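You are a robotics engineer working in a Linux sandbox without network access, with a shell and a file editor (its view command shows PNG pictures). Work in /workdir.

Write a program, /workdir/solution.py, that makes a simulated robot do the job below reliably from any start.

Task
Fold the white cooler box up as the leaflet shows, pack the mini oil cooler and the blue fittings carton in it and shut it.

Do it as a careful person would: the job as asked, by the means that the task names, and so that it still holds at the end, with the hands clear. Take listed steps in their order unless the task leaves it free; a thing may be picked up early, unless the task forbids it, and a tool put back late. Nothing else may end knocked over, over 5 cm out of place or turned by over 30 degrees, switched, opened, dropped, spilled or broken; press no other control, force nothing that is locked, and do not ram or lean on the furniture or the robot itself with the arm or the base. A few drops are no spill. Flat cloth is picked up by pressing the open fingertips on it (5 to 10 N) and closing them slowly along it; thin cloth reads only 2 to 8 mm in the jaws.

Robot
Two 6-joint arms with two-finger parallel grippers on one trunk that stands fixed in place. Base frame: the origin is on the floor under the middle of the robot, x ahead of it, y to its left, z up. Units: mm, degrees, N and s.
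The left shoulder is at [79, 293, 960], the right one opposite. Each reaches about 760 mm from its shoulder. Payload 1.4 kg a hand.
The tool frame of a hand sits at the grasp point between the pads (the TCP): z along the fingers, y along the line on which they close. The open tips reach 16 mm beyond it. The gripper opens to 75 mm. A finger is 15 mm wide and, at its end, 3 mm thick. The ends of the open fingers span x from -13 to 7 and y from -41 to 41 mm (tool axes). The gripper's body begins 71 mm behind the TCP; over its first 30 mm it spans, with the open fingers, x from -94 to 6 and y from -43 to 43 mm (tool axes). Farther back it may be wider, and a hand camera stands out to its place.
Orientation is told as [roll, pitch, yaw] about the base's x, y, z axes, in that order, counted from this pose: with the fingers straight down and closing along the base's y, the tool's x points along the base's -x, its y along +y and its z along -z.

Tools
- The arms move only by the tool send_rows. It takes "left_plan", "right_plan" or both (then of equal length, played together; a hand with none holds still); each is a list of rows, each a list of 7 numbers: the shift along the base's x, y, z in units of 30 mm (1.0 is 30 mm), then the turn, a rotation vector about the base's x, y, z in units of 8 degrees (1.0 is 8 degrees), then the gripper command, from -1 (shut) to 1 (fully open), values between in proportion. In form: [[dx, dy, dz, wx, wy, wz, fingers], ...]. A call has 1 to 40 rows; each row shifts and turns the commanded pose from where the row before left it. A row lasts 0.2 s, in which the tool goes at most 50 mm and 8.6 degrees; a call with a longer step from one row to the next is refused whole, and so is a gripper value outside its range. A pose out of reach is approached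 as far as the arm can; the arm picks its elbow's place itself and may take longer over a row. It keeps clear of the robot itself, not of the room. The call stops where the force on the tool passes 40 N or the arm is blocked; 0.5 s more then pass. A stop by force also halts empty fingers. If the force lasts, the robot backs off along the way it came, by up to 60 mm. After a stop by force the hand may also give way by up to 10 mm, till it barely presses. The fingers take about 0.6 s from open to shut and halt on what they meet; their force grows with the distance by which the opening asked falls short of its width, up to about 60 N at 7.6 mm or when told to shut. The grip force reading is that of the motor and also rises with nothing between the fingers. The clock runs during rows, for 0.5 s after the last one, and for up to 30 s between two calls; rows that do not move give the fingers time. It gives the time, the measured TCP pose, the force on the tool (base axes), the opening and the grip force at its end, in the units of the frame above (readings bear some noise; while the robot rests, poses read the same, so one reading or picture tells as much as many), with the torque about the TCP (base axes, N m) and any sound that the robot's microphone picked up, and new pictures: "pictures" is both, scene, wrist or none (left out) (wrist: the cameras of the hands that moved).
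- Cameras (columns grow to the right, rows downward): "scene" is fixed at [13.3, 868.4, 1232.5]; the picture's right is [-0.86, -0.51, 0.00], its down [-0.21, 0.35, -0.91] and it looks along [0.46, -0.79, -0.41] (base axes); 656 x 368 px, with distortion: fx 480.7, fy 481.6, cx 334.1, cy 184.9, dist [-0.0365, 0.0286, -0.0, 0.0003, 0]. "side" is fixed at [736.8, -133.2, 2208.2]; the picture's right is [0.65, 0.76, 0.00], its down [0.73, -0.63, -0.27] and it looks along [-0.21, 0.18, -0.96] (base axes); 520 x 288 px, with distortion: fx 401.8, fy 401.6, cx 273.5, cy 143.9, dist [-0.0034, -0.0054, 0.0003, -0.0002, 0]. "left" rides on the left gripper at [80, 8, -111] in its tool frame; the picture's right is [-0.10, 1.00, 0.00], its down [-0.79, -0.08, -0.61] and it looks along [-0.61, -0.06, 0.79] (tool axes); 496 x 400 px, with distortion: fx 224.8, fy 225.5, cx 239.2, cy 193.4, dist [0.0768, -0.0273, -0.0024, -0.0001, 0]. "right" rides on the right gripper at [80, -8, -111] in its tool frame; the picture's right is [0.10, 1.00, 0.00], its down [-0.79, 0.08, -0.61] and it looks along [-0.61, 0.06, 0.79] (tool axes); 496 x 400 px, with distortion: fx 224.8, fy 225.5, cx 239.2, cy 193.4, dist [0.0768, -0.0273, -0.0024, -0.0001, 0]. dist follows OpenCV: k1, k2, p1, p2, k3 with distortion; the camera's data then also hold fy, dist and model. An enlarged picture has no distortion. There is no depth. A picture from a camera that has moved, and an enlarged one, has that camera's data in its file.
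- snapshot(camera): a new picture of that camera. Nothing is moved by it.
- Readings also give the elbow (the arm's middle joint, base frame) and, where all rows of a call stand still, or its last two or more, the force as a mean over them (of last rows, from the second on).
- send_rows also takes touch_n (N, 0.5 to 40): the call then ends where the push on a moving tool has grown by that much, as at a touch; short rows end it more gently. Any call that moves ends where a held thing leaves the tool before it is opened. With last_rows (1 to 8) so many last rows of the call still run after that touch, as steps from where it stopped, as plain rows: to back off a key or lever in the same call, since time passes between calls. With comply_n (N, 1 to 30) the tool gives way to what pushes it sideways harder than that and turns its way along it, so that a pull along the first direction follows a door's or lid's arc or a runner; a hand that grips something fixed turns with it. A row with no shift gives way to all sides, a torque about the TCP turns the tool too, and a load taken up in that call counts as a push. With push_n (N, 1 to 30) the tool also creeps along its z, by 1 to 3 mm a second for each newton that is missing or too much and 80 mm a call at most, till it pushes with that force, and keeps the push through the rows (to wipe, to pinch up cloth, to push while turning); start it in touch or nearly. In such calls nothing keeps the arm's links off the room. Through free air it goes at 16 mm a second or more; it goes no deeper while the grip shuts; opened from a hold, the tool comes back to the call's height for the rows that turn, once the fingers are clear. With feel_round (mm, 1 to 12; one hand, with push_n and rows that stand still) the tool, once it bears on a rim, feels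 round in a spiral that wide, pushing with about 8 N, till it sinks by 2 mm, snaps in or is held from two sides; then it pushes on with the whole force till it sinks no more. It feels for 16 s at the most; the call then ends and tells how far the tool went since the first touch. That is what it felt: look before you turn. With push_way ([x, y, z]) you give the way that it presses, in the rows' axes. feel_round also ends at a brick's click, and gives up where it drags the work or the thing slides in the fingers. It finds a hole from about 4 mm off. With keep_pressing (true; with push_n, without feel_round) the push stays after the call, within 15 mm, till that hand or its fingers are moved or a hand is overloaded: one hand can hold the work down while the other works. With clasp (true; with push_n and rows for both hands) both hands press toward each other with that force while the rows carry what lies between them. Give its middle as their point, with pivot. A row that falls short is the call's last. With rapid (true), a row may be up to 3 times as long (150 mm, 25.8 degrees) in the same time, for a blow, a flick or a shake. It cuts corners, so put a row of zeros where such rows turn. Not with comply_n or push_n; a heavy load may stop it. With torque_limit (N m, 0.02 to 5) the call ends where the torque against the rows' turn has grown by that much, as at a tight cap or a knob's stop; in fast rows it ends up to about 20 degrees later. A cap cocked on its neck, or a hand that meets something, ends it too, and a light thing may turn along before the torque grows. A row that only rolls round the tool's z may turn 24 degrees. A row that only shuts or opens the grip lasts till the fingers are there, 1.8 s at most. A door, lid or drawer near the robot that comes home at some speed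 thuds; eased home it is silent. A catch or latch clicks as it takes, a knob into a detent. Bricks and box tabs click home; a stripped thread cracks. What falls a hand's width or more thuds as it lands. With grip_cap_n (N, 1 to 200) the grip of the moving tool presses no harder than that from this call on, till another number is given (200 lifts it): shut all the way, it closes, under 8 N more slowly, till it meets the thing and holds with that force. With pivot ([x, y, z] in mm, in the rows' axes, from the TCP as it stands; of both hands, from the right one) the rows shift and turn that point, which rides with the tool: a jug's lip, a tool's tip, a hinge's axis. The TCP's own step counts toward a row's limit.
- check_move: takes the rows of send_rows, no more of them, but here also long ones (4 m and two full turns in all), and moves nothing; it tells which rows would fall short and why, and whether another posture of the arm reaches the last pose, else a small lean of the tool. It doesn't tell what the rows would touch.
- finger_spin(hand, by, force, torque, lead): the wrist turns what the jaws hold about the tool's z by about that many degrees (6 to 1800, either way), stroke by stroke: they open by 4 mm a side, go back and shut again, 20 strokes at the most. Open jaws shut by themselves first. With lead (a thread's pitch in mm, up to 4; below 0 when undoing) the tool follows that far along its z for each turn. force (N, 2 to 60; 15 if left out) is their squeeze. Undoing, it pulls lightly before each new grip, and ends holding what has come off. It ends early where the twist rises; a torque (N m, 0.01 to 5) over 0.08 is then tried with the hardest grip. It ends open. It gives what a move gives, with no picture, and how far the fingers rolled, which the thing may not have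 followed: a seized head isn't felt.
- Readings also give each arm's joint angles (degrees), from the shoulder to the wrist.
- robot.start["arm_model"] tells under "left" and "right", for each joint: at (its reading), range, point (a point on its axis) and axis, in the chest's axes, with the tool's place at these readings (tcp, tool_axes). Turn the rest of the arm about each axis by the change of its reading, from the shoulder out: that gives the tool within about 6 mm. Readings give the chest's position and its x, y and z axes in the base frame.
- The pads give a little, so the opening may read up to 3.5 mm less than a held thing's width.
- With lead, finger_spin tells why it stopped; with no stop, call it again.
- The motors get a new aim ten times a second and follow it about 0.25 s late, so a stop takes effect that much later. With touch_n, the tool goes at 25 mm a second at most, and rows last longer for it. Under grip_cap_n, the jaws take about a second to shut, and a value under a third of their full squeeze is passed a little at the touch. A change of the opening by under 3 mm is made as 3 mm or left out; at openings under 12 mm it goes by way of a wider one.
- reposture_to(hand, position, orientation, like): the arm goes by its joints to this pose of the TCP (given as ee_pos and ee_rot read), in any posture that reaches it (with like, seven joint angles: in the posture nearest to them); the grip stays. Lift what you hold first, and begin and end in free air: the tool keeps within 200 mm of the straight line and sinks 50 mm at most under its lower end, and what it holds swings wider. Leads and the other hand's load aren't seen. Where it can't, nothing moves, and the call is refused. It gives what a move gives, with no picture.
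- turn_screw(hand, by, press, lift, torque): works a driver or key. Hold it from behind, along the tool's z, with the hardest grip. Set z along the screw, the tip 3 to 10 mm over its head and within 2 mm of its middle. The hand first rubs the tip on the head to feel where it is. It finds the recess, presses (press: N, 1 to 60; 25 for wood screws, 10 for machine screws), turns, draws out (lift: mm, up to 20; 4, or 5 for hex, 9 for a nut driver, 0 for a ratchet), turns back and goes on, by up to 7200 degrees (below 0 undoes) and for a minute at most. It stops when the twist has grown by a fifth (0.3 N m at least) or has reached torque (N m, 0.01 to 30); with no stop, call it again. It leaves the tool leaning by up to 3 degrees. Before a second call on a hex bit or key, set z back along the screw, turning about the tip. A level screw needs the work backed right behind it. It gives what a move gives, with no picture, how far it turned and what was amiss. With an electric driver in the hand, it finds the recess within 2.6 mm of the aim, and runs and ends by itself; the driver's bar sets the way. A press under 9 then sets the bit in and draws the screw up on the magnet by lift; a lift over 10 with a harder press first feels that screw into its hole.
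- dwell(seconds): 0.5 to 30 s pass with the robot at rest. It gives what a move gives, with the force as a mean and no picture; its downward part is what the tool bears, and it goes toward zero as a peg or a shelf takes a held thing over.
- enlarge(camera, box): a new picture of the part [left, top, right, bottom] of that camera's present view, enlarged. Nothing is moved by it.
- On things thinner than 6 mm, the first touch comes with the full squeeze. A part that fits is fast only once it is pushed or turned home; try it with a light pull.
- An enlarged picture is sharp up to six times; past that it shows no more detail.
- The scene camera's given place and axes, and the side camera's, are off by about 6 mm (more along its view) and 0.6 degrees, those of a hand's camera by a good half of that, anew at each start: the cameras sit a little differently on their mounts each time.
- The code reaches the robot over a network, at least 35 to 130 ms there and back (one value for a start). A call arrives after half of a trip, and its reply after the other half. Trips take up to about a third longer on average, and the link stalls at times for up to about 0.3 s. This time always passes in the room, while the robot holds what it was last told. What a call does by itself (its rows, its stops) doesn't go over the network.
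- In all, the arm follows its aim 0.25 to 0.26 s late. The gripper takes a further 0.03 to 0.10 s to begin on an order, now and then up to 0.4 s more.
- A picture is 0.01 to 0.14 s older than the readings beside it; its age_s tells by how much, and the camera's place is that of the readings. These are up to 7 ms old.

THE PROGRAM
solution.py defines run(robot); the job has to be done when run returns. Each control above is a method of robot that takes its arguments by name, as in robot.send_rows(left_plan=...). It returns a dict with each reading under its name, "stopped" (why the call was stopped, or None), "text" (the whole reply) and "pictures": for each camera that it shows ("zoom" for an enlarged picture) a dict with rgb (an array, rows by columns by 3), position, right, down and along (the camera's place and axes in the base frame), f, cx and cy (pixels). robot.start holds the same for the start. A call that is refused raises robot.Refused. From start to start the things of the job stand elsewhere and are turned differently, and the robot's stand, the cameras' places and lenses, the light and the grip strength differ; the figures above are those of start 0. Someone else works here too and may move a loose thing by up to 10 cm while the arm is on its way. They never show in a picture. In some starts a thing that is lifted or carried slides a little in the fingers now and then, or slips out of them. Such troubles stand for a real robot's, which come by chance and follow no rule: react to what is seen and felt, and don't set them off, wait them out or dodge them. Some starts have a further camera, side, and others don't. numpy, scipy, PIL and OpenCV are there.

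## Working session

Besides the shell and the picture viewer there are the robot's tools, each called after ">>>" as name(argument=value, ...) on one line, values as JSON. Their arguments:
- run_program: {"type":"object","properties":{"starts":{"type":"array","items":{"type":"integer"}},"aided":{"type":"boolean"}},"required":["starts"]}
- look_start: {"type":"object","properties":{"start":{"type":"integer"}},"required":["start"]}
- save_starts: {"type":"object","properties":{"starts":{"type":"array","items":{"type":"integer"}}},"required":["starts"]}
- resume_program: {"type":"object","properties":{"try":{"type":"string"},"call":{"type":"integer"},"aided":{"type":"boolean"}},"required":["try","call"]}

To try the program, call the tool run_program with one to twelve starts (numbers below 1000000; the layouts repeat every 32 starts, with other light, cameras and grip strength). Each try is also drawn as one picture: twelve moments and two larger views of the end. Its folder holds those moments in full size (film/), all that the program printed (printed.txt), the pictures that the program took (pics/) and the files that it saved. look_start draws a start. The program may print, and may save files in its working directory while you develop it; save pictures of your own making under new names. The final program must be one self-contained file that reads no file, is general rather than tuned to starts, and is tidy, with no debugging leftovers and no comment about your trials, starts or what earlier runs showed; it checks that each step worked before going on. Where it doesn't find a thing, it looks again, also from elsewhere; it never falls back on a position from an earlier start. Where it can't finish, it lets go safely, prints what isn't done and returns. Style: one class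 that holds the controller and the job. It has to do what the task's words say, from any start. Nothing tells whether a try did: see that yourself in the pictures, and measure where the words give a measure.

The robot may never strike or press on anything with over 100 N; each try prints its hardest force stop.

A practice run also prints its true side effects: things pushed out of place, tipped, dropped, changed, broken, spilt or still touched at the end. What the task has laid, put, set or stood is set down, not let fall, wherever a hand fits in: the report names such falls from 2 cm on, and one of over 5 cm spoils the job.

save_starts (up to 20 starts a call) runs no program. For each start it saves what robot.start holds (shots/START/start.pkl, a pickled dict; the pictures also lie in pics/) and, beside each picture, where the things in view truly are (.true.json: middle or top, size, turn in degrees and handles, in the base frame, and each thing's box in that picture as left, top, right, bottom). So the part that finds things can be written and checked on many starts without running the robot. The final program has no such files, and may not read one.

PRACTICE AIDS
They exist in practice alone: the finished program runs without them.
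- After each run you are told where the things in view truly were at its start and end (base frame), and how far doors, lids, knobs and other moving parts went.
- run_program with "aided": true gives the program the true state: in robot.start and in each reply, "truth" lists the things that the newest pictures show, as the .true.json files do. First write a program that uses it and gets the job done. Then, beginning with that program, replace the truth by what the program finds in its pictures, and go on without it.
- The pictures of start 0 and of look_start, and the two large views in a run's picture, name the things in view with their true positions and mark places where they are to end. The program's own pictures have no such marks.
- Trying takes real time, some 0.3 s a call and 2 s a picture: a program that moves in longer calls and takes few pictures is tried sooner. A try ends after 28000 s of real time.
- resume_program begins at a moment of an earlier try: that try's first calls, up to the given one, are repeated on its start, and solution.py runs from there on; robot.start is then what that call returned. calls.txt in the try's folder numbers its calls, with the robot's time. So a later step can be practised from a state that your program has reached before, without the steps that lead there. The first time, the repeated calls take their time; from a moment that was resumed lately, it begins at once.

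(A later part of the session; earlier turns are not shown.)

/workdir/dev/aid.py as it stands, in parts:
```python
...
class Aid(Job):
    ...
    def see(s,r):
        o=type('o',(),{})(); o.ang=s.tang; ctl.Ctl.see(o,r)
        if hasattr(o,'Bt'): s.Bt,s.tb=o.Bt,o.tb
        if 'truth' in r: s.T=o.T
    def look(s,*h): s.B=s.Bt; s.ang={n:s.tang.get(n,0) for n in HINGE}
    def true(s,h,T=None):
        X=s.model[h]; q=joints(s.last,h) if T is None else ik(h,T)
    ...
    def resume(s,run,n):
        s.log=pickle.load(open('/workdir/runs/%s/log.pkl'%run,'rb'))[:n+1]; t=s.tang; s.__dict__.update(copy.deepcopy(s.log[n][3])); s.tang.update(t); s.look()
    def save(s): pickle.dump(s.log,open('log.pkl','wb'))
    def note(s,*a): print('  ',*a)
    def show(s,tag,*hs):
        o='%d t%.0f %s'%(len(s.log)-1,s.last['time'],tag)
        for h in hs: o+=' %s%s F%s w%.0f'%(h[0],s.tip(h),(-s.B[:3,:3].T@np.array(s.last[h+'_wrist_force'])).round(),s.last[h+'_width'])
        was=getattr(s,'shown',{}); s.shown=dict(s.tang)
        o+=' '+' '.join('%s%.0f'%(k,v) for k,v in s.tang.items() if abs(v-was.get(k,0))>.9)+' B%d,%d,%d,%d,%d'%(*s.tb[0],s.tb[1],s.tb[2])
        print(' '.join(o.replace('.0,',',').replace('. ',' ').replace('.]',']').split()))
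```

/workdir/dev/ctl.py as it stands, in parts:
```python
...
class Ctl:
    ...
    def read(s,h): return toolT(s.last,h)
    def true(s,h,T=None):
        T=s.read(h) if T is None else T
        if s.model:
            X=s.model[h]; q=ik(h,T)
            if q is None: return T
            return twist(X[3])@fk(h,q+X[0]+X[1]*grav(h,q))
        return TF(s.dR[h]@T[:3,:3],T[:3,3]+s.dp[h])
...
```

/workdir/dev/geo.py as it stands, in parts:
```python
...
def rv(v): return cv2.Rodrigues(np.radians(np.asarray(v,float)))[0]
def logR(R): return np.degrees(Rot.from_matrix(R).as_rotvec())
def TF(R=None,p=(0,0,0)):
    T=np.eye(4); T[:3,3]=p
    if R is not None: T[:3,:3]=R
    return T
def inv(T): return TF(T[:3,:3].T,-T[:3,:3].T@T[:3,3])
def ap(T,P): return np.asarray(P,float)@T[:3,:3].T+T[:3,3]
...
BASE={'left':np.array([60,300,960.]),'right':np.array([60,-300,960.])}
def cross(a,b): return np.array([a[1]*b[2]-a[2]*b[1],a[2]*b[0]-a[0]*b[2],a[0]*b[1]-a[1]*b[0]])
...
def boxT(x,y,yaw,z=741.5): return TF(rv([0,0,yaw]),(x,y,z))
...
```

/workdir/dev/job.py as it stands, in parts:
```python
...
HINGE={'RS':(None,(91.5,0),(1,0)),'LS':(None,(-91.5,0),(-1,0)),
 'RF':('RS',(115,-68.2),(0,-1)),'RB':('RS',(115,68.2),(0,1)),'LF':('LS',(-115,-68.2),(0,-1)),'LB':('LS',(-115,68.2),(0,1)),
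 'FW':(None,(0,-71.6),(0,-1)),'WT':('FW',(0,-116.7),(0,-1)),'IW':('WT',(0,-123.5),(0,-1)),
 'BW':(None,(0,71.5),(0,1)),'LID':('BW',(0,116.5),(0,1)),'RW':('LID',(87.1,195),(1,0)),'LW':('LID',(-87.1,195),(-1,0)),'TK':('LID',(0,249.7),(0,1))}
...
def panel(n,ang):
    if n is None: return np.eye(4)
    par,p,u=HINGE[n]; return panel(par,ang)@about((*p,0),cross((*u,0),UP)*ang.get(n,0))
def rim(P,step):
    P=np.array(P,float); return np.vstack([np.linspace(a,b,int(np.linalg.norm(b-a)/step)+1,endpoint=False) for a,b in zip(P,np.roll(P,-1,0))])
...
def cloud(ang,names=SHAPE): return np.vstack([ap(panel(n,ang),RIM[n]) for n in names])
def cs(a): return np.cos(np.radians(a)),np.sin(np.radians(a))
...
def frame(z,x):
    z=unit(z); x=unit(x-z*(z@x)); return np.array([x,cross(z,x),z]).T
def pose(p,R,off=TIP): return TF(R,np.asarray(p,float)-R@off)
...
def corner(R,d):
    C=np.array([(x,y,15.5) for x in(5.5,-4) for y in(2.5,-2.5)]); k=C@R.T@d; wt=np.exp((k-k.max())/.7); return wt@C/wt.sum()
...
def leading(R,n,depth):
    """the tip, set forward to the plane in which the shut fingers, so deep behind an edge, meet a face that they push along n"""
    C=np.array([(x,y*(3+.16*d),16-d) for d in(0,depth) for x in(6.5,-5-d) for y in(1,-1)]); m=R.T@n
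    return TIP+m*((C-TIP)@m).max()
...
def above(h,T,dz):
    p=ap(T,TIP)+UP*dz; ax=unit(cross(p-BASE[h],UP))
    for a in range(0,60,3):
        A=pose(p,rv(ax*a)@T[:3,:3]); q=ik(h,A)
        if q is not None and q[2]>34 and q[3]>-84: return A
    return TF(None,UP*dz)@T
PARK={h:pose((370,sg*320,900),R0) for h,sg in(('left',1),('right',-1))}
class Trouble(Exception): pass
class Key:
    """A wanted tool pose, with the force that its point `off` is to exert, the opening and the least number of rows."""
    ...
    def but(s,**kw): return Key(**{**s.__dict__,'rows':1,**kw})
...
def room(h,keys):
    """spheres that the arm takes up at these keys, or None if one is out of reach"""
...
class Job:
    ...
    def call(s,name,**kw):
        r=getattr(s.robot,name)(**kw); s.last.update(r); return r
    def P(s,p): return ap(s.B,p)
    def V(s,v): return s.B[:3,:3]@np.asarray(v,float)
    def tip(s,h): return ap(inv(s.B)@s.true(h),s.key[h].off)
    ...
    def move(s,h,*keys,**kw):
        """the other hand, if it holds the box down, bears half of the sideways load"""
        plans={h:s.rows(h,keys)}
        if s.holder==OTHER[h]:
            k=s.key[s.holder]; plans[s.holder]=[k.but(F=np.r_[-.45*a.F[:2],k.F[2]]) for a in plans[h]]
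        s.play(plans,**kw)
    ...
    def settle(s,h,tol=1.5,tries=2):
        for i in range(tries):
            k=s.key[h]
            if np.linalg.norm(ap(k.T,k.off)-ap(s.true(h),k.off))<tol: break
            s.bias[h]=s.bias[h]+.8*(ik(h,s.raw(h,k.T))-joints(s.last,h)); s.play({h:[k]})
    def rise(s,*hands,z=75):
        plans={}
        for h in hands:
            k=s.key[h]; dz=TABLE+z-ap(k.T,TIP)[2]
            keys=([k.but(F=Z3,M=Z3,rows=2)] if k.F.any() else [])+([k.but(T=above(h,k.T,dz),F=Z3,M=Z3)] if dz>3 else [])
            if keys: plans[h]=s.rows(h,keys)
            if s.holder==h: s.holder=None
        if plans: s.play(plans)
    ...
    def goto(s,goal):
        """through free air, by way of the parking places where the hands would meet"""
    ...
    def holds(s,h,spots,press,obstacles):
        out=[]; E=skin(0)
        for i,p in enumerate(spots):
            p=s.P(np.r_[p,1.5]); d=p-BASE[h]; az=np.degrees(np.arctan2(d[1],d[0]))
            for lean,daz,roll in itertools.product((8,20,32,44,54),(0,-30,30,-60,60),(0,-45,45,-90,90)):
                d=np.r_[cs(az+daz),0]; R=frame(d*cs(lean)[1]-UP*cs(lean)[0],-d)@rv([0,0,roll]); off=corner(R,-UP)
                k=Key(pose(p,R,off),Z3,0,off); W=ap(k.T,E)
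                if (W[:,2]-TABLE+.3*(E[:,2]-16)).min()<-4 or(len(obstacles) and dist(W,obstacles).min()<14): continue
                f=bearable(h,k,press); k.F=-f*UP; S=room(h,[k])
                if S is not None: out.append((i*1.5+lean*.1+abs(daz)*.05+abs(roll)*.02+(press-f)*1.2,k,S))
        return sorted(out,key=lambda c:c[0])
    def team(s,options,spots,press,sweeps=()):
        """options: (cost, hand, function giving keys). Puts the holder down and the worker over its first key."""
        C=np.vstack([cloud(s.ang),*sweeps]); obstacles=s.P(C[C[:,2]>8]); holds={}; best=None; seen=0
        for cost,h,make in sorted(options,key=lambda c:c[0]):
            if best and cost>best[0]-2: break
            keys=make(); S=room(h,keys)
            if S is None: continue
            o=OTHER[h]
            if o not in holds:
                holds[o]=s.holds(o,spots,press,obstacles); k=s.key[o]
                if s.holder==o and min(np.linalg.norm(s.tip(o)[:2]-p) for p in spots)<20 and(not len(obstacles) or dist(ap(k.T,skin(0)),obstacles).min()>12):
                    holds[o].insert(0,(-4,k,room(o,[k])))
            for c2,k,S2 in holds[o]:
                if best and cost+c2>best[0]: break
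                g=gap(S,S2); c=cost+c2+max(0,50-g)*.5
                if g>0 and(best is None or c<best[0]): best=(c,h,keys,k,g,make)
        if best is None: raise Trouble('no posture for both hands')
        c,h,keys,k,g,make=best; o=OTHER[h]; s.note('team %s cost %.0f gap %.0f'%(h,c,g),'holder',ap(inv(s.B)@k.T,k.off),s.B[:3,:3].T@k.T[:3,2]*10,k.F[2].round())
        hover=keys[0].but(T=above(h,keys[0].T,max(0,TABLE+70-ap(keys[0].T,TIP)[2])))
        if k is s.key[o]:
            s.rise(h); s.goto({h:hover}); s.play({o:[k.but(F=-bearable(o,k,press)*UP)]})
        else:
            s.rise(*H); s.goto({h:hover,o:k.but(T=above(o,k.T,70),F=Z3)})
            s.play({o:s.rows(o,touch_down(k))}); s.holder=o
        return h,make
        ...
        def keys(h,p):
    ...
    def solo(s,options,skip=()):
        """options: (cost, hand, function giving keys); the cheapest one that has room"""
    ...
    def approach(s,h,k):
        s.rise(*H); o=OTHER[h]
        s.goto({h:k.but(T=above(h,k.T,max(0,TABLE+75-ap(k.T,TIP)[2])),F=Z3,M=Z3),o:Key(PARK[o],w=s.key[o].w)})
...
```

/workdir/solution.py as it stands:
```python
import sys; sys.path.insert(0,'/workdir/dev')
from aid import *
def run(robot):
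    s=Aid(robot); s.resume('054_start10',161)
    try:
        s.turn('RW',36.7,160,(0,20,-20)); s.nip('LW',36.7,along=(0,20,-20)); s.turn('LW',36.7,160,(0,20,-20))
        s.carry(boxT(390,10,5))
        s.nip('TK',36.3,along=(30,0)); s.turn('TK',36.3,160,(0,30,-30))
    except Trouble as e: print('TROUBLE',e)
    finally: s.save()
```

View /workdir/start0/pics/000_scene.png

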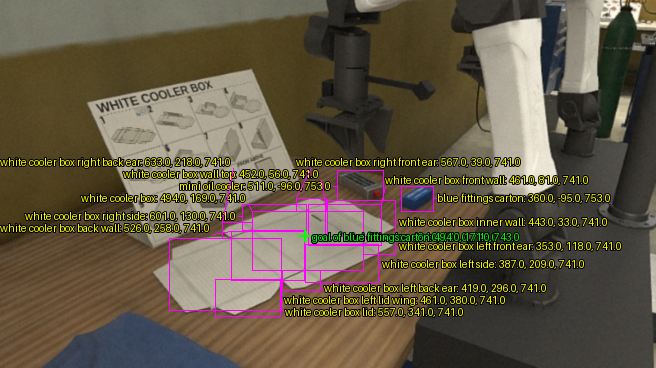

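```bash
cd /workdir; sed -n 1,60p dev/ctl.py; cat dev/dry.py; python3 -c "
import json
for t in json.load(open('shots/10/pics/000_side.true.json')) if isinstance(json.load(open('shots/10/pics/000_side.true.json')),list) else json.load(open('shots/10/pics/000_side.true.json'))['things']:
    if 'box' not in t['name'] or 'goal' in t['name']: print(t)
"; ls runs/055_start10 runs/055_start10/film
```

```text
import pickle,time,copy
from geo import *
np.set_printoptions(precision=1,suppress=True,linewidth=200)
KJ=np.array([80,80,80,18,11,10.]); H=('left','right'); FR=np.array([.25,.85,.55,.55,.5,.4])
SHORT={'left side':'LS','right side':'RS','left front ear':'LF','right front ear':'RF','left back ear':'LB','right back ear':'RB','front wall':'FW','wall top':'WT','inner wall':'IW','back wall':'BW','lid':'LID','left lid wing':'LW','right lid wing':'RW','lid flap':'TK'}
def lerp(A,B,s):
    return TF(rv(logR(B[:3,:3]@A[:3,:3].T)*s)@A[:3,:3],A[:3,3]*(1-s)+B[:3,3]*s)
def frame(z,x=None,y=None):
    z=unit(z)
    if x is None: x=np.cross(y,z)
    x=unit(np.asarray(x,float)-z*(z@np.asarray(x,float))); return np.c_[x,np.cross(z,x),z]
class Ctl:
    def __init__(s,robot):
        s.r=robot; s.last=dict(robot.start); s.log=[('start',{},robot.start,{})]
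        s.g={h:robot.start[h+'_width'] for h in H}
        s.cmd={h:toolT(robot.start,h) for h in H}
        s.dR={h:np.eye(3) for h in H}; s.dp={h:np.zeros(3) for h in H}
        s.want={h:s.cmd[h].copy() for h in H}; s.sgn={h:np.zeros(6) for h in H}; s.mount={}; s.model=None; s.F={h:np.zeros(3) for h in H}; s.off={h:np.array([0,0,16.]) for h in H}; s.bias={h:np.zeros(3) for h in H}; s.ang={}; s.quiet=False; s.B=None
        s.see(robot.start)
    def see(s,r):
        if 'truth' not in r: return
        T=truth_box(r['truth']); s.T=T
        for n,k in SHORT.items():
            if n in T: s.ang[k]=T[n]['now']
        if '' in T:
            b=T['']; c=np.array(b['centre'][:2]); a=b['yaw']; s.tb=(b['centre'],b['yaw'],b.get('tilt'))
            s.Bt=boxT(c[0],c[1],a)
            PV={'left side':(-91.5,0),'right side':(91.5,0),'front wall':(0,-71.6),'back wall':(0,71.5)}
            A=[(0,0)]+[PV[n] for n in PV if n in T]; Bp=[c]+[T[n]['pivot'][:2] for n in PV if n in T]
            if len(A)>2:
                A=np.array(A,float);Bp=np.array(Bp,float); z=((Bp-Bp.mean(0))@[1,1j]*np.conj((A-A.mean(0))@[1,1j])).sum(); z/=abs(z)
                o=Bp.mean(0)@[1,1j]-z*(A.mean(0)@[1,1j]); s.Bt=boxT(o.real,o.imag,np.degrees(np.angle(z)))
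    def call(s,name,**kw):
        r=getattr(s.r,name)(**kw)
        if 'left_ee_pos' in r: s.last.update(r)
        s.see(r)
        s.log.append((name,kw,r,{h:s.cmd[h].copy() for h in H},copy.deepcopy({k:getattr(s,k) for k in('want','F','g','sgn','off','B','bias','ang')})))
        return r
    def resume(s,run,n):
        L=pickle.load(open('/workdir/runs/%s/log.pkl'%run,'rb'))[:n+1]; e=L[n]; s.log=L; s.cmd=e[3]
        if len(e)>4:
            a=s.ang; s.__dict__.update(e[4]); s.ang.update(a)
        else:
            s.B=s.Bt; s.g={h:0 for h in H}
        if len(e)>4 and e[2].get('stopped'):
            for h in H:
                if h+'_plan' in e[1]: s.cmd[h]=s.read(h); s.want[h]=s.read(h)
    def save(s): pickle.dump(s.log,open('log.pkl','wb'))
    def read(s,h): return toolT(s.last,h)
    def true(s,h,T=None):
        T=s.read(h) if T is None else T
        if s.model:
            X=s.model[h]; q=ik(h,T)
            if q is None: return T
            return twist(X[3])@fk(h,q+X[0]+X[1]*grav(h,q))
        return TF(s.dR[h]@T[:3,:3],T[:3,3]+s.dp[h])
    def raw(s,h,T):
        if s.model:
            A=T
            for i in range(3): A=T@inv(s.true(h,A))@A if False else A@inv(s.true(h,A))@T
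"""kinematic dry run: python3 dev/dry.py START [RUN CALL]"""
import sys,pickle,json,glob,runpy,os,copy,time
sys.path.insert(0,'/workdir/dev')
from geo import *
import aid
class Dry:
    class Refused(Exception): pass
    def __init__(s,n):
        s.start=pickle.load(open(f'/workdir/shots/{n}/start.pkl','rb')); T={}
        for f in glob.glob(f'/workdir/shots/{n}/pics/*.true.json'):
            for t in json.load(open(f))['things']: T[t['name']]=t
        s.start['truth']=list(T.values())
        if len(sys.argv)>2:
            for e in pickle.load(open(f'/workdir/runs/{sys.argv[2]}/log.pkl','rb'))[:int(sys.argv[3])+1]: s.start.update(e[2])
        s.T={h:toolT(s.start,h) for h in('left','right')}; s.w={'left':75.,'right':75.}; s.n=0; s.t=0
        if len(sys.argv)>2: s.T=copy.deepcopy(e[3]['cmd'])
    def reply(s):
        r={k:v for k,v in s.start.items() if k not in('arm_model','pictures','heard')}; s.n+=1; r['time']=s.t; r['stopped']=None
        for h,T in s.T.items():
            r[h+'_ee_pos']=T[:3,3].tolist(); r[h+'_ee_rot']=R2rpy(T[:3,:3]).tolist(); r[h+'_width']=s.w[h]
            q=ik(h,T); r[h+'_joint angles']=np.insert(q if q is not None else np.zeros(6),2,0).tolist()
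        return r
    def send_rows(s,**k):
        for h in [h for h in s.T if h+'_plan' in k]:
            assert 1<=len(k[h+'_plan'])<=40; worst=99; n=len(k[h+'_plan'])
            for r in k[h+'_plan']:
                r=np.array(r); assert np.linalg.norm(r[:3])*30<=50 and np.linalg.norm(r[3:6])*8<=8.6,r
                s.T[h]=TF(rv(r[3:6]*8)@s.T[h][:3,:3],s.T[h][:3,3]+30*r[:3]); s.w[h]=(r[6]+1)*37.5; m=margin(h,s.T[h])
                if m<worst: worst=m; q=ik(h,s.T[h])
            if worst<.5: print('### call',s.n+1,h,'margin',round(worst,1),q,s.T[h][:3,3])
        s.t+=n*.2+.6; return s.reply()
    def dwell(s,seconds): s.t+=seconds; return s.reply()
    def snapshot(s,camera): return s.reply()
FAKE=eval(os.environ.get('ANG','{}'))
def look(s,*h):
    if not hasattr(s,'B'): s.B=s.Bt
    s.ang={n:s.tang.get(n,0) for n in aid.HINGE}; s.ang.update(FAKE)
aid.Aid.see0=aid.Aid.see; aid.Aid.look=look; aid.Aid.show=lambda *a:None; aid.Aid.settle=lambda *a,**k:None
os.makedirs('/tmp/dry',exist_ok=True); os.chdir('/tmp/dry'); t=time.time()
rb=Dry(int(sys.argv[1])); runpy.run_path('/workdir/solution.py')['run'](rb); print('dry ok',rb.n,'calls, sim %.0f s, cpu %.0f s'%(rb.t,time.time()-t))
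{'name': 'mini oil cooler', 'centre': [583.0, -263.0, 753.0], 'size': [140.0, 48.0, 26.0], 'yaw': 40.0, 'tilt': 0, 'foot_top_z': [740.0, 766.0], 'box': [254, 84, 303, 110]}
{'name': 'blue fittings carton', 'centre': [413.0, -254.0, 753.0], 'size': [80.0, 34.0, 26.0], 'yaw': 122.0, 'tilt': 0, 'foot_top_z': [740.0, 766.0], 'box': [323, 111, 339, 141]}
{'name': 'folded blue t-shirt', 'centre': [482.0, 516.0, 769.0], 'size': [286.0, 372.0, 20.0], 'yaw': -89.0, 'tilt': 0, 'foot_top_z': [756.0, 781.0]}
{'name': 'folded blue t-shirt', 'centre': [490.0, 507.0, 749.0], 'size': [286.0, 372.0, 20.0], 'yaw': -91.0, 'tilt': 0, 'foot_top_z': [736.0, 762.0]}
runs/055_start10:
calls.txt
film
film.png
log.pkl
printed.txt
solution.py

runs/055_start10/film:
00_311s.png
01_331s.png
02_331s.png
03_349s.png
04_368s.png
05_368s.png
06_391s.png
07_391s.png
08_415s.png
09_437s.png
10_437s.png
11_455s.png
```

```bash
cd /workdir; cat >> dev/job.py <<'EOF'
    def shifts(s,name,goal):
        """a thing is taken by its long sides and set down at the goal, either way round"""
        at=s.goods[name]; size=GOODS[name]
        def make(b,sg,end):
            G=TF(frame((np.tan(np.radians(b)),0,-1),(sg,0,0)))@TF(None,-TIP); G=TF(None,(0,0,9))@G; to=goal@TF(rv(UP*end)); wide=size[1]+24
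            key=lambda T,z,w,**kw:Key(TF(None,UP*z)@T@G,w=w,**kw); held=dict(w=size[1],shut=True)
            return [key(at,36,wide),key(at,0,wide,rows=4),key(at,0,rows=5,**held),key(at,75,rows=3,**held),key(to,75,**held),key(to,52,**held),
                    key(to,4,rows=5,**held),key(to,0,F=-2*UP,rows=3,**held),key(to,0,size[1]+7,rows=2),key(to,50,size[1]+7,rows=4)]
        return [(abs(b)*.2+20*(h=='left'),h,partial(make,b,sg,end)) for h in H for b in(0,12,-12,24,-24,36,-36) for sg in(1,-1) for end in(0,180)]
    def shift(s,name,goal):
        best=s.solo(s.shifts(name,goal),list(HINGE))
        if best is None: raise Trouble('no posture to move the '+name)
        _,h,make=best; s.note('shift',h,make.args); K=make(); s.approach(h,K[0]); s.move(h,K[0]); s.settle(h)
        s.move(h,K[1]); s.move(h,K[2],grip_cap_n=25); s.move(h,K[3]); s.show('lifted',h); s.goto({h:K[4]}); s.move(h,K[5]); s.settle(h)
        s.move(h,*K[6:8]); s.show('set',h); s.move(h,*K[8:],grip_cap_n=200); s.look(h); s.show('packed',h)
    def lifts(s,top=66):
        """the lid is raised by one of its standing flaps"""
        start=s.ang['BW']
        def make(name,a,b,sg,share):
            _,p,u=HINGE[name]; u=np.array((*u,0.)); e=cross(u,UP); T=lambda th:s.B@panel(name,{**s.ang,'BW':th})
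            R=T(start)[:3,:3]@frame(-u+e*np.tan(np.radians(b)),sg*e)
            def key(th,w,depth=16,pull=0,**kw):
                c,sn=cs(th); return Key(pose(ap(T(th),np.r_[p,0]+u*(36.5-depth)+e*a),rv(s.V((share*(th-start),0,0)))@R),s.V((0,-sn,c))*pull,w,**kw)
            rest=.6*top-8
            return [key(start,26,-14),key(start,26,rows=3),key(start,3,rows=5,shut=True),*[key(t,3,pull=2,rows=2,shut=True) for t in np.linspace(start,top,5)[1:]],
                    key(rest,3,rows=3,shut=True),key(rest,22,rows=2),key(rest,22,-14)]
        return ([(abs(b)*.15+abs(a)*.05,h,partial(make,'TK',a,b,sg,.72)) for h in H for a in(0,35,-35) for b in(0,15,-15) for sg in(1,-1)]+
                [(abs(b)*.1+share*5,h,partial(make,n,0,b*way,sg,share)) for h in H for n,way in(('RW',1),('LW',-1)) for b in(0,-15) for sg in(1,-1) for share in(.15,.4)])
    def lift(s):
        h,make=s.team(s.lifts(),[(65,-30),(-65,-30)],14,[cloud({**s.ang,'BW':b,'LID':c},['LID','TK','RW','LW']) for b,c in((45,0),(90,0),(90,30))]+[s.packed()])
        K=make(); s.note(make.args); s.move(h,K[0]); s.settle(h); s.move(h,K[1]); s.move(h,*K[2:7],grip_cap_n=20); s.show('top',h); s.call('dwell',seconds=3)
        s.move(h,*K[7:],grip_cap_n=200); s.look(h); s.show('lifted',h)
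    def packed(s):
        return np.vstack([ap(inv(s.B)@T,np.pad(rim([(x*GOODS[n][0]/2,y*GOODS[n][1]/2) for x,y in((1,1),(-1,1),(-1,-1),(1,-1))],12),((0,0),(0,1)),constant_values=26)) for n,T in s.goods.items()])
    def shuts(s):
        start=s.ang['BW']+s.ang['LID']
        def make(a,b,spin,first):
            def key(th,lam,f=2,back=0,r=112,**kw):
                T=s.B@panel('LID',{'BW':min(th,90),'LID':max(0,th-90)}); c,sn=cs(lam); n=T[:3,2]
                R=frame(s.V((np.tan(np.radians(b)),-sn,-c)),s.V((0,1,0)))@rv(UP*spin); m=R.T@n
                off=leading(R,n,21/max(.5,-R[:,2]@T[:3,1])) if th<100 else corner(R,n)
                return Key(pose(ap(T,(a,116.5+r,-1.5-back)),R,off),n*f,0,off,**kw)
            return [key(start,first,0,14,150),key(start,first,0,12,rows=3),*[key(t,first) for t in np.linspace(start,90,4)[1:]],key(105,first),key(122,first*.8),
                    *[key(t,first*.5,rows=3) for t in(135,150,160,170)],key(180,first*.5,4,rows=4),key(180,first*.5,14,rows=4),key(180,first*.5,0,40,rows=5)]
        return [(abs(b)*.15+abs(a)*.05+abs(spin)*.03+abs(first-40)*.3,h,partial(make,a,b,spin,first)) for h in H for a in(0,30,-30) for b in(0,15,-15,30,-30) for spin in(0,90,-90,180) for first in(40,28)]
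    def shut(s):
        h,make=s.team(s.shuts(),[(65,-30),(-65,-30)],14,[cloud({**s.ang,'BW':b,'LID':c},['LID','TK','RW','LW']) for b,c in((45,0),(90,0),(90,30))]+[s.packed()])
        K=make(); s.note(make.args); s.move(h,K[0]); s.settle(h)
        for i,k in enumerate(K[1:],1):
            s.move(h,k); s.show('k%d'%i,h)
            if i==6: o=OTHER[h]; s.rise(o); s.goto({o:Key(PARK[o])})
EOF
python3 - <<'EOF'
import re
p='/workdir/dev/job.py'; t=open(p).read()
t=t.replace("class Trouble(Exception): pass","GOODS={'mini oil cooler':(140,48,26),'blue fittings carton':(80,34,26)}\nclass Trouble(Exception): pass")
t=t.replace("hover=keys[0].but(T=above(h,keys[0].T,max(0,TABLE+70-ap(keys[0].T,TIP)[2])))","hover=keys[0].but(T=above(h,keys[0].T,max(0,TABLE+70-ap(keys[0].T,TIP)[2])),F=Z3)")
open(p,'w').write(t)
p='/workdir/dev/aid.py'; t=open(p).read()
t=t.replace("        if 'truth' in r: s.T=o.T\n","        if 'truth' in r:\n            s.T=o.T; s.__dict__.setdefault('goods',{}).update({n:boxT(*s.T[n]['centre'][:2],s.T[n]['yaw'],s.T[n]['centre'][2]-13) for n in GOODS if n in s.T})\n")
t=t.replace("s.__dict__.update(copy.deepcopy(s.log[n][3]));","g=s.goods; [s.see(e[2]) for e in s.log]; s.__dict__.update(copy.deepcopy(s.log[n][3]));")
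open(p,'w').write(t)
EOF
cat > solution.py <<'EOF'
import sys; sys.path.insert(0,'/workdir/dev')
from aid import *
def run(robot):
    s=Aid(robot); s.resume('055_start10',216)
    try:
        s.shift('mini oil cooler',s.B@TF(None,(0,24,1.5))); s.shift('blue fittings carton',s.B@TF(None,(-25,-31,1.5)))
        print({n:(ap(inv(s.B),T[:3,3]),logR(s.B[:3,:3].T@T[:3,:3])[2]) for n,T in s.goods.items()})
        s.lift(); s.shut(); s.call('dwell',seconds=3); s.show('end')
    except Trouble as e: print('TROUBLE',e)
    finally: s.save()
EOF
python3 dev/dry.py 10 055_start10 216
```

```text
   shift right (24, -1, 0)
   shift right (0, 1, 180)
{'mini oil cooler': (array([ 153.1, -282.2,   -1.5]), np.float64(33.72937753428355)), 'blue fittings carton': (array([ -14.9, -254.7,   -1.5]), np.float64(115.72937753428356))}
TROUBLE no posture for both hands
dry ok 20 calls, sim 31 s, cpu 1 s
```

```bash
cd /workdir; cat > /tmp/dbg.py <<'EOF'
import sys; sys.path.insert(0,'/workdir/dev')
from aid import *
def run(robot):
    s=Aid(robot); s.resume('055_start10',216)
    s.goods={'mini oil cooler':s.B@TF(None,(0,24,1.5)),'blue fittings carton':s.B@TF(None,(-25,-31,1.5))}
    print(s.ang)
    for nm,opts in (('lift',s.lifts()),('shut',s.shuts())):
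        ok=[(round(c,1),h,m.args) for c,h,m in opts if room(h,m()) is not None]; print(nm,len(ok),sorted(ok)[:12])
        s.ang['BW']=30
    s.ang['BW']=0
    C=np.vstack([cloud(s.ang),*[cloud({**s.ang,'BW':b,'LID':c},['LID','TK','RW','LW']) for b,c in((45,0),(90,0),(90,30))],s.packed()]); ob=s.P(C[C[:,2]>8])
    for sp in [(65,-30),(50,-30),(45,-25),(-65,-30)]: print(sp,[len(s.holds(h,[sp],14,ob)) for h in H])
EOF
cp solution.py /tmp/sol.py; cp /tmp/dbg.py solution.py; python3 dev/dry.py 10 055_start10 216; cp /tmp/sol.py solution.py
```

```text
{'RS': 89.8, 'LS': 90.4, 'RF': 90.0, 'RB': 86.6, 'LF': 90.0, 'LB': 86.9, 'FW': 89.5, 'WT': 79.1, 'IW': 99.8, 'BW': -0.0, 'LID': 0.0, 'RW': 86.1, 'LW': 96.1, 'TK': 93.3}
lift 1 [(0.8, 'left', ('LW', 0, 0, 1, 0.15))]
shut 41 [(0.0, 'left', (0, 0, 0, 40)), (1.5, 'left', (-30, 0, 0, 40)), (1.5, 'left', (30, 0, 0, 40)), (2.2, 'left', (0, -15, 0, 40)), (2.2, 'left', (0, 15, 0, 40)), (2.7, 'left', (0, 0, -90, 40)), (3.6, 'left', (0, 0, 0, 28)), (3.8, 'left', (-30, -15, 0, 40)), (3.8, 'left', (-30, 15, 0, 40)), (3.8, 'left', (30, 15, 0, 40)), (4.2, 'left', (-30, 0, -90, 40)), (4.2, 'left', (30, 0, -90, 40))]
(65, -30) [0, 0]
(50, -30) [0, 0]
(45, -25) [0, 0]
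(-65, -30) [0, 0]
dry ok 0 calls, sim 0 s, cpu 3 s
```

```bash
cd /workdir; python3 - <<'EOF'
p='/workdir/dev/job.py'; t=open(p).read()
t=t.replace("p=s.P(np.r_[p,1.5]); d=p-BASE[h]; az","p=s.P(np.r_[p,1.5][:3]); d=p-BASE[h]; az")
t=t.replace("np.linalg.norm(s.tip(o)[:2]-p) for p in spots","np.linalg.norm(s.tip(o)[:2]-p[:2]) for p in spots")
t=t.replace("for a in(0,35,-35) for b in(0,15,-15) for sg in(1,-1)]+","for a in(0,35,-35) for b in(0,15,-15,30,-30) for sg in(1,-1)]+")
t=t.replace("def lifts(s,top=66)","def lifts(s,top=56)")
t=t.replace("h,make=s.team(s.lifts(),[(65,-30),(-65,-30)],14,[cloud({**s.ang,'BW':b,'LID':c},['LID','TK','RW','LW']) for b,c in((45,0),(90,0),(90,30))]+[s.packed()])",
 "h,make=s.team(s.lifts(),s.packed(),14,[cloud({**s.ang,'BW':b,'LID':c},['LID','TK','RW','LW']) for b,c in((45,0),(90,0),(90,32))])")
t=t.replace("h,make=s.team(s.shuts(),[(65,-30),(-65,-30)],14,[cloud({**s.ang,'BW':b,'LID':c},['LID','TK','RW','LW']) for b,c in((45,0),(90,0),(90,30))]+[s.packed()])",
 "h,make=s.team(s.shuts(),s.packed(),14,[cloud({**s.ang,'BW':b,'LID':c},['LID','TK','RW','LW']) for b,c in((45,0),(90,0),(90,32))])")
a=t.index("    def packed(s):"); b=t.index("    def shuts(s):")
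t=t[:a]+"    def packed(s): return [ap(inv(s.B)@s.goods[n],(x*GOODS[n][0],0,26)) for x in(0,.25,-.25) for n in GOODS]\n"+t[b:]
open(p,'w').write(t)
EOF
cat > /tmp/dbg.py <<'EOF'
import sys; sys.path.insert(0,'/workdir/dev')
from aid import *
def run(robot):
    s=Aid(robot); s.resume('055_start10',216)
    s.goods={'mini oil cooler':s.B@TF(None,(0,24,1.5)),'blue fittings carton':s.B@TF(None,(-25,-31,1.5))}
    s.see=lambda r:None
    for nm,opts in (('lift',s.lifts()),):
        ok=[(round(c,1),h,m.args) for c,h,m in opts if room(h,m()) is not None]; print(nm,len(ok),sorted(ok)[:12])
    s.lift(); s.ang['BW']=25; s.shut()
EOF
cp solution.py /tmp/sol.py; cp /tmp/dbg.py solution.py; python3 dev/dry.py 10 055_start10 216; cp /tmp/sol.py solution.py
```

```text
lift 6 [(0.8, 'left', ('LW', 0, 0, 1, 0.15)), (2.0, 'left', ('LW', 0, 0, 1, 0.4)), (2.2, 'left', ('LW', 0, 15, 1, 0.15)), (4.5, 'left', ('TK', 0, 30, -1, 0.72)), (6.2, 'left', ('TK', -35, 30, -1, 0.72)), (6.2, 'left', ('TK', 35, 30, -1, 0.72))]
   team left cost 39 gap 1 holder [-35.   24.   27.5] [-1.   5.2 -8.5] -14.0
   ('LW', 0, 0, 1, 0.15)Traceback (most recent call last):
  File "/workdir/dev/dry.py", line 40, in <module>
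    rb=Dry(int(sys.argv[1])); runpy.run_path('/workdir/solution.py')['run'](rb); print('dry ok',rb.n,'calls, sim %.0f s, cpu %.0f s'%(rb.t,time.time()-t))
                              ~~~~~~~~~~~~~~~~~~~~~~~~~~~~~~~~~~~~~~~~~~~~~^^^^
  File "/workdir/solution.py", line 9, in run
    s.lift(); s.ang['BW']=25; s.shut()
                              ~~~~~~^^
  File "/workdir/dev/job.py", line 407, in shut
    h,make=s.team(s.shuts(),s.packed(),14,[cloud({**s.ang,'BW':b,'LID':c},['LID','TK','RW','LW']) for b,c in((45,0),(90,0),(90,32))])
           ~~~~~~^^^^^^^^^^^^^^^^^^^^^^^^^^^^^^^^^^^^^^^^^^^^^^^^^^^^^^^^^^^^^^^^^^^^^^^^^^^^^^^^^^^^^^^^^^^^^^^^^^^^^^^^^^^^^^^^^^^^
  File "/workdir/dev/job.py", line 212, in team
    if best is None: raise Trouble('no posture for both hands')
                     ^^^^^^^^^^^^^^^^^^^^^^^^^^^^^^^^^^^^^^^^^^
job.Trouble: no posture for both hands
```

```bash
cd /workdir; python3 - <<'EOF'
p='/workdir/dev/job.py'; t=open(p).read()
t=t.replace("def team(s,options,spots,press,sweeps=()):","def team(s,options,spots,press,sweeps=(),until=None):")
t=t.replace("            if S is None: continue\n            o=OTHER[h]\n","            if S is None: continue\n            o=OTHER[h]; S=room(h,keys[:until]) if until else S\n")
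t=t.replace("for b,c in((45,0),(90,0),(90,32))])\n        K=make(); s.note(make.args); s.move(h,K[0]); s.settle(h)\n","for b,c in((45,0),(90,0),(90,32))],7)\n        K=make(); s.note(make.args); s.move(h,K[0]); s.settle(h)\n")
open(p,'w').write(t)
EOF
cp solution.py /tmp/sol.py; cp /tmp/dbg.py solution.py; python3 dev/dry.py 10 055_start10 216; cp /tmp/sol.py solution.py
```

```text
lift 6 [(0.8, 'left', ('LW', 0, 0, 1, 0.15)), (2.0, 'left', ('LW', 0, 0, 1, 0.4)), (2.2, 'left', ('LW', 0, 15, 1, 0.15)), (4.5, 'left', ('TK', 0, 30, -1, 0.72)), (6.2, 'left', ('TK', -35, 30, -1, 0.72)), (6.2, 'left', ('TK', 35, 30, -1, 0.72))]
   team left cost 39 gap 1 holder [-35.   24.   27.5] [-1.   5.2 -8.5] -14.0
   ('LW', 0, 0, 1, 0.15)
   team left cost 31 gap 10 holder [-25.  -31.   27.5] [-0.1  1.4 -9.9] -14.0
   (-30, 15, 0, 40)
dry ok 27 calls, sim 43 s, cpu 5 s
```

>>> resume_program(try="055_start10", call=216, aided=true)

```text
start 10: the program ran to its end; ended at 521 s after 38 calls; force stops 1, the hardest at 40 N; side effects: none; picture: runs/056_start10/film.png
truly, at the start (base frame, mm): white cooler box middle [433.0, -16.0, 741.0], turned -72.0 degrees; mini oil cooler middle [583.0, -263.0, 753.0], turned 40.0 degrees; white cooler box inside top [435.0, -15.0, 743.0], turned -72.0 degrees; blue fittings carton middle [413.0, -254.0, 753.0], turned 122.0 degrees; folded blue t-shirt middle [482.0, 516.0, 769.0], turned -89.0 degrees; folded blue t-shirt middle [490.0, 507.0, 749.0], turned -91.0 degrees; white cooler box right front ear middle [377.0, -154.0, 741.0], turned to -0.0 degrees (shut 90.0, open 0.0); white cooler box inner wall middle [295.0, -61.0, 741.0], turned to 0.0 degrees (shut 90.0, open 0.0); white cooler box wall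 top middle [319.0, -53.0, 741.0], turned to -0.0 degrees (shut 90.0, open 0.0); white cooler box right side middle [469.0, -124.0, 741.0], turned to 0.0 degrees (shut 90.0, open 0.0); white cooler box front wall middle [344.0, -45.0, 741.0], turned to -0.0 degrees (shut 90.0, open 0.0); white cooler box left side middle [397.0, 93.0, 741.0], turned to 0.0 degrees (shut 90.0, open 0.0); white cooler box left back ear middle [486.0, 122.0, 741.0], turned to 0.0 degrees (shut 90.0, open 0.0); white cooler box left front ear middle [306.0, 62.0, 741.0], turned to -0.0 degrees (shut 90.0, open 0.0); white cooler box right back ear middle [558.0, -94.0, 741.0], turned to 0.0 degrees (shut 90.0, open 0.0); white cooler box left lid wing middle [577.0, 142.0, 741.0], turned to 0.0 degrees (shut 90.0, open 0.0)
truly, at the end (base frame, mm): white cooler box middle [406.0, 0.0, 741.0], turned 7.0 degrees; mini oil cooler middle [403.0, 24.0, 756.0], turned 6.0 degrees; white cooler box inside top [406.0, 1.0, 743.0], turned 7.0 degrees; blue fittings carton middle [384.0, -31.0, 756.0], turned -173.0 degrees; white cooler box left side middle [315.0, -11.0, 764.0], turned to 90.3 degrees (shut 90.0, open 0.0); white cooler box left back ear middle [332.0, 61.0, 764.0], turned to 87.5 degrees (shut 90.0, open 0.0); white cooler box lid flap middle [377.0, 237.0, 807.0], turned to 88.4 degrees (shut 90.0, open 0.0); white cooler box left front ear middle [351.0, -76.0, 764.0], turned to 89.6 degrees (shut 90.0, open 0.0); white cooler box inner wall middle [413.0, -65.0, 766.0], turned to 99.8 degrees (shut 90.0, open 0.0); white cooler box back wall middle [395.0, 92.0, 748.0], turned to 17.2 degrees (shut 90.0, open 0.0); white cooler box wall top middle [414.0, -68.0, 787.0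], turned to 79.1 degrees (shut 90.0, open 0.0); white cooler box front wall middle [414.0, -72.0, 764.0], turned to 89.5 degrees (shut 90.0, open 0.0); white cooler box lid middle [385.0, 177.0, 772.0], turned to -2.1 degrees (shut 90.0, open 0.0); white cooler box left lid wing middle [300.0, 166.0, 789.0], turned to 95.7 degrees (shut 90.0, open 0.0); white cooler box right back ear middle [463.0, 77.0, 764.0], turned to 87.1 degrees (shut 90.0, open 0.0); white cooler box right side middle [497.0, 11.0, 764.0], turned to 89.8 degrees (shut 90.0, open 0.0)
truly, parts that move: white cooler box right front ear turns from 90 (shut) to 0 (open) degrees: -0 at the start, -0 to -0 on the way, -0 at the end; white cooler box inner wall turns from 90 (shut) to 0 (open) degrees: 0 at the start, 0 to 99.9 on the way, 99.8 at the end; white cooler box wall top turns from 90 (shut) to 0 (open) degrees: -0 at the start, -0 to 79.1 on the way, 79.1 at the end; white cooler box right side turns from 90 (shut) to 0 (open) degrees: 0 at the start, 0 to 89.9 on the way, 89.8 at the end; white cooler box front wall turns from 90 (shut) to 0 (open) degrees: -0 at the start, -0 to 89.5 on the way, 89.5 at the end; white cooler box left side turns from 90 (shut) to 0 (open) degrees: 0 at the start, 0 to 90.5 on the way, 90.3 at the end; white cooler box left back ear turns from 90 (shut) to 0 (open) degrees: 0 at the start, 0 to 87.5 on the way, 87.5 at the end; white cooler box left front ear turns from 90 (shut) to 0 (open) degrees: -0 at the start, -0 to 89.6 on the way, 89.6 at the end
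   shift right (24, -1, 0)
222 t464 lifted r[ 137.8 -280 72.9] F[-1 -0 3] w48 LS90 RS90 LF90 RF90 LB87 RB87 FW90 WT79 IW100 LW96 TK93 RW86 B405,0,742,7,0
227 t471 set r[-2.1 24.3 10.4] F[ 1 -0 2] w48 B405,0,742,7,0
228 t473 packed r[ 7.7 29.8 70.5] F[-1 -1 1] w55 B405,0,741,7,0
   shift right (0, 1, 180)
234 t482 lifted r[ -24.1 -253.8 79.2] F[-1 -1 2] w34 B405,0,741,7,0
239 t490 set r[-25.2 -28.4 8.5] F[-1 0 -0] w34 B405,0,741,7,0
240 t491 packed r[-24.2 -28.8 65.2] F[2 0 0] w41 B405,0,741,7,0
{'mini oil cooler': (array([-0.1, 23.4,  1.5]), np.float64(-0.2107691689630536)), 'blue fittings carton': (array([-25.8, -28.8,   1.5]), np.float64(179.78923083103695))}
   team left cost 39 gap 1 holder [-35.1  23.5  27.5] [-0.8  5.2 -8.5] -14.0
   ('LW', 0, 0, 1, 0.15)
248 t507 top l[-84.2 123.5 108.3] F[ 3 -3 8] w3 BW55 LID-4 B405,0,741,7,0
250 t512 lifted l[-82.2 161.9 104 ] F[0 1 1] w22 BW20 LID-1 B405,0,741,7,0
   team left cost 27 gap 1 holder [-35.6  23.2  27.5] [-0.8  5.2 -8.5] -14.0
   (-30, 30, 0, 40)
TROUBLE stopped in row 3 (left hand): the force on the tool passed its limit at 40 N (the readings are from after the stop); the commanded pose is now the measured one
```

View /workdir/runs/056_start10/film.png

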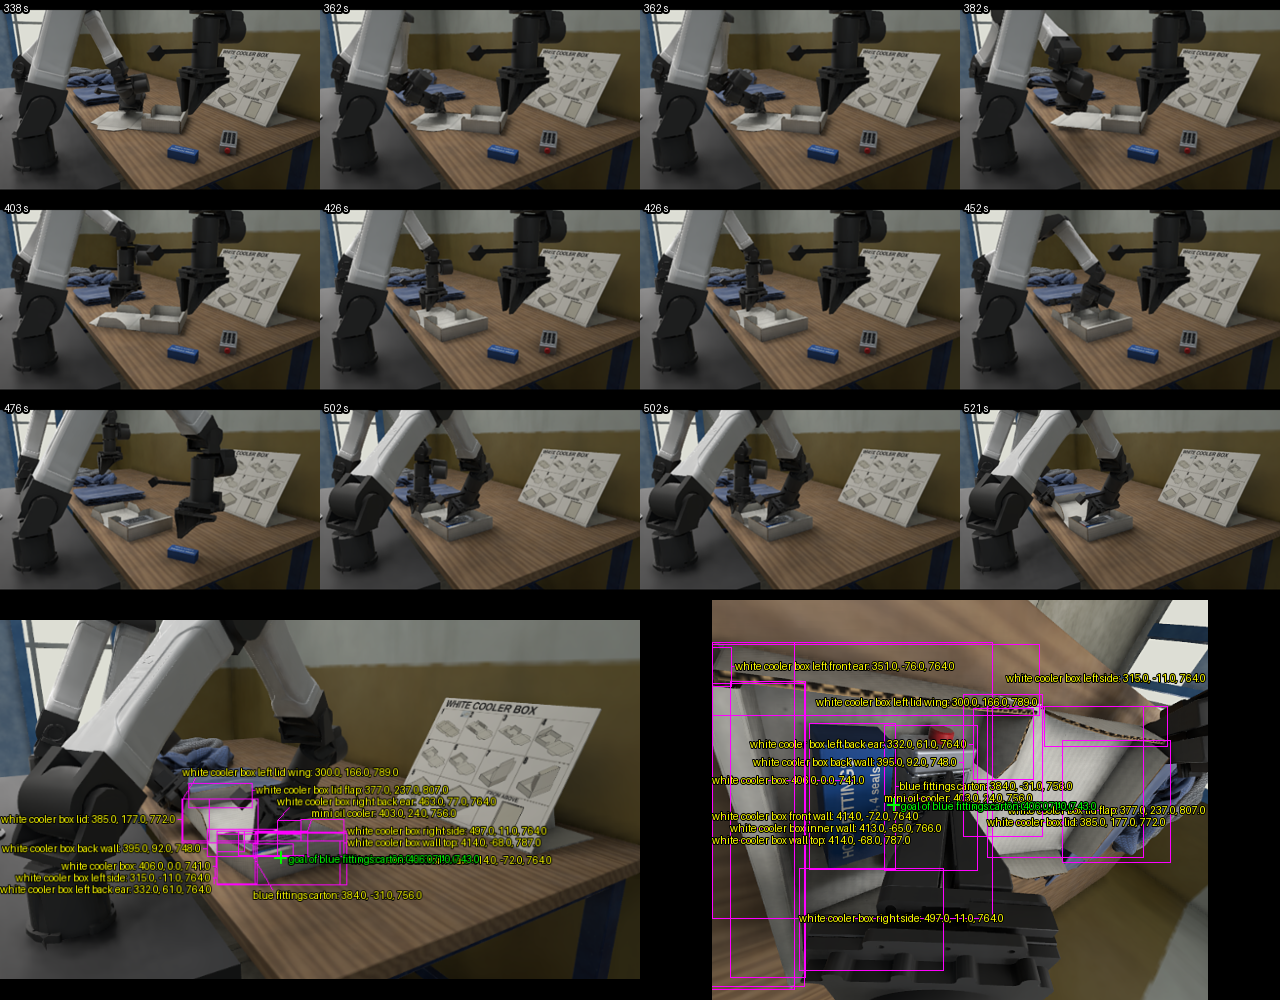

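```bash
cd /workdir; tail -8 runs/056_start10/calls.txt | cut -c1-200; cat dev/lg.py; python3 dev/lg.py 056_start10 249 256 lr
```

```text
247 502.2 s send_rows
248 506.7 s send_rows
249 510.2 s dwell
250 512.2 s send_rows
251 517.7 s send_rows
252 518.4 s send_rows
253 519.4 s send_rows
254 520.7 s send_rows
import sys,pickle; sys.path.insert(0,'/workdir/dev')
from aid import *
run,a,b=sys.argv[1],int(sys.argv[2]),int(sys.argv[3]); hs=[{'l':'left','r':'right'}[c] for c in (sys.argv[4] if len(sys.argv)>4 else 'lr')]
L=pickle.load(open(f'/workdir/runs/{run}/log.pkl','rb'))
class R: start=L[0][2]
d=Aid(R)
for i,e in enumerate(L[:b+1]):
    r=e[2]; d.see(r); d.last.update(r)
    if i<max(a,1): continue
    st=e[3]; B=d.Bt; o='%d %s'%(i,e[0][:5])
    for h in hs:
        k=st['key'][h]
        o+=' %s%s want%s F%s FF%s w%.0f'%(h[0],ap(inv(B)@d.true(h),k.off).round(),ap(inv(B)@k.T,k.off).round(),(-B[:3,:3].T@np.array(d.last[h+'_wrist_force'])).round(),(B[:3,:3].T@k.F).round(),d.last[h+'_width'])
    print(' '.join(o.replace('. ',' ').replace('.]',']').split()),' '.join('%s%.0f'%(k,v) for k,v in d.tang.items() if abs(v)>1.5),d.tb[0],d.tb[1])
249 dwell l[-85 122 109] want[-86 123 114] F[ 3 -3 7] FF[ 0 -2 1] w3 r[-40 20 25] want[-36 23 27] F[ -0 -0 -13] FF[ -0 1 -14] w0 LS90 RS90 LF90 RF90 LB88 RB87 FW90 WT79 IW100 LW95 BW55 LID-4 TK93 RW86 [405.0, 0.0, 741.0] 7.0
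250 send_ l[-82 162 104] want[-83 161 99] F[0 1 1] FF[0 0 0] w22 r[-39 19 25] want[-36 23 27] F[ 1 -1 -15] FF[ 0 0 -14] w0 LS90 RS90 LF90 RF90 LB88 RB87 FW90 WT79 IW100 LW96 BW20 TK93 RW86 [405.0, 0.0, 741.0] 7.0
251 send_ l[-28 260 106] want[-30 260 106] F[-1 1 1] FF[0 0 0] w0 r[-39 19 25] want[-36 23 27] F[ -0 -0 -14] FF[ 0 0 -14] w0 LS90 RS90 LF90 RF90 LB88 RB87 FW90 WT79 IW100 LW96 BW18 LID-2 TK75 RW86 [405.0, 0.0, 741.0] 7.0
252 send_ l[-28 260 106] want[-30 260 106] F[-1 1 0] FF[0 0 0] w0 r[-39 19 25] want[-36 23 27] F[ -1 -0 -14] FF[ 0 0 -14] w0 LS90 RS90 LF90 RF90 LB88 RB87 FW90 WT79 IW100 LW96 BW18 LID-2 TK75 RW86 [405.0, 0.0, 741.0] 7.0
253 send_ l[-30 259 50] want[-30 260 51] F[-0 -1 -2] FF[0 0 0] w0 r[-39 19 25] want[-36 23 27] F[ 1 -1 -14] FF[ 0 0 -14] w0 LS90 RS90 LF90 RF90 LB88 RB87 FW90 WT79 IW100 LW96 BW18 LID-2 TK75 RW86 [405.0, 0.0, 741.0] 7.0
254 send_ l[-29 244 43] want[-30 224 40] F[-1 -1 -0] FF[0 0 0] w0 r[-42 23 30] want[-36 23 27] F[-1 0 1] FF[ 0 0 -14] w0 LS90 RS90 LF90 RF90 LB88 RB87 FW90 WT79 IW100 LW96 BW17 LID-2 TK88 RW86 [406.0, 0.0, 741.0] 7.0
```

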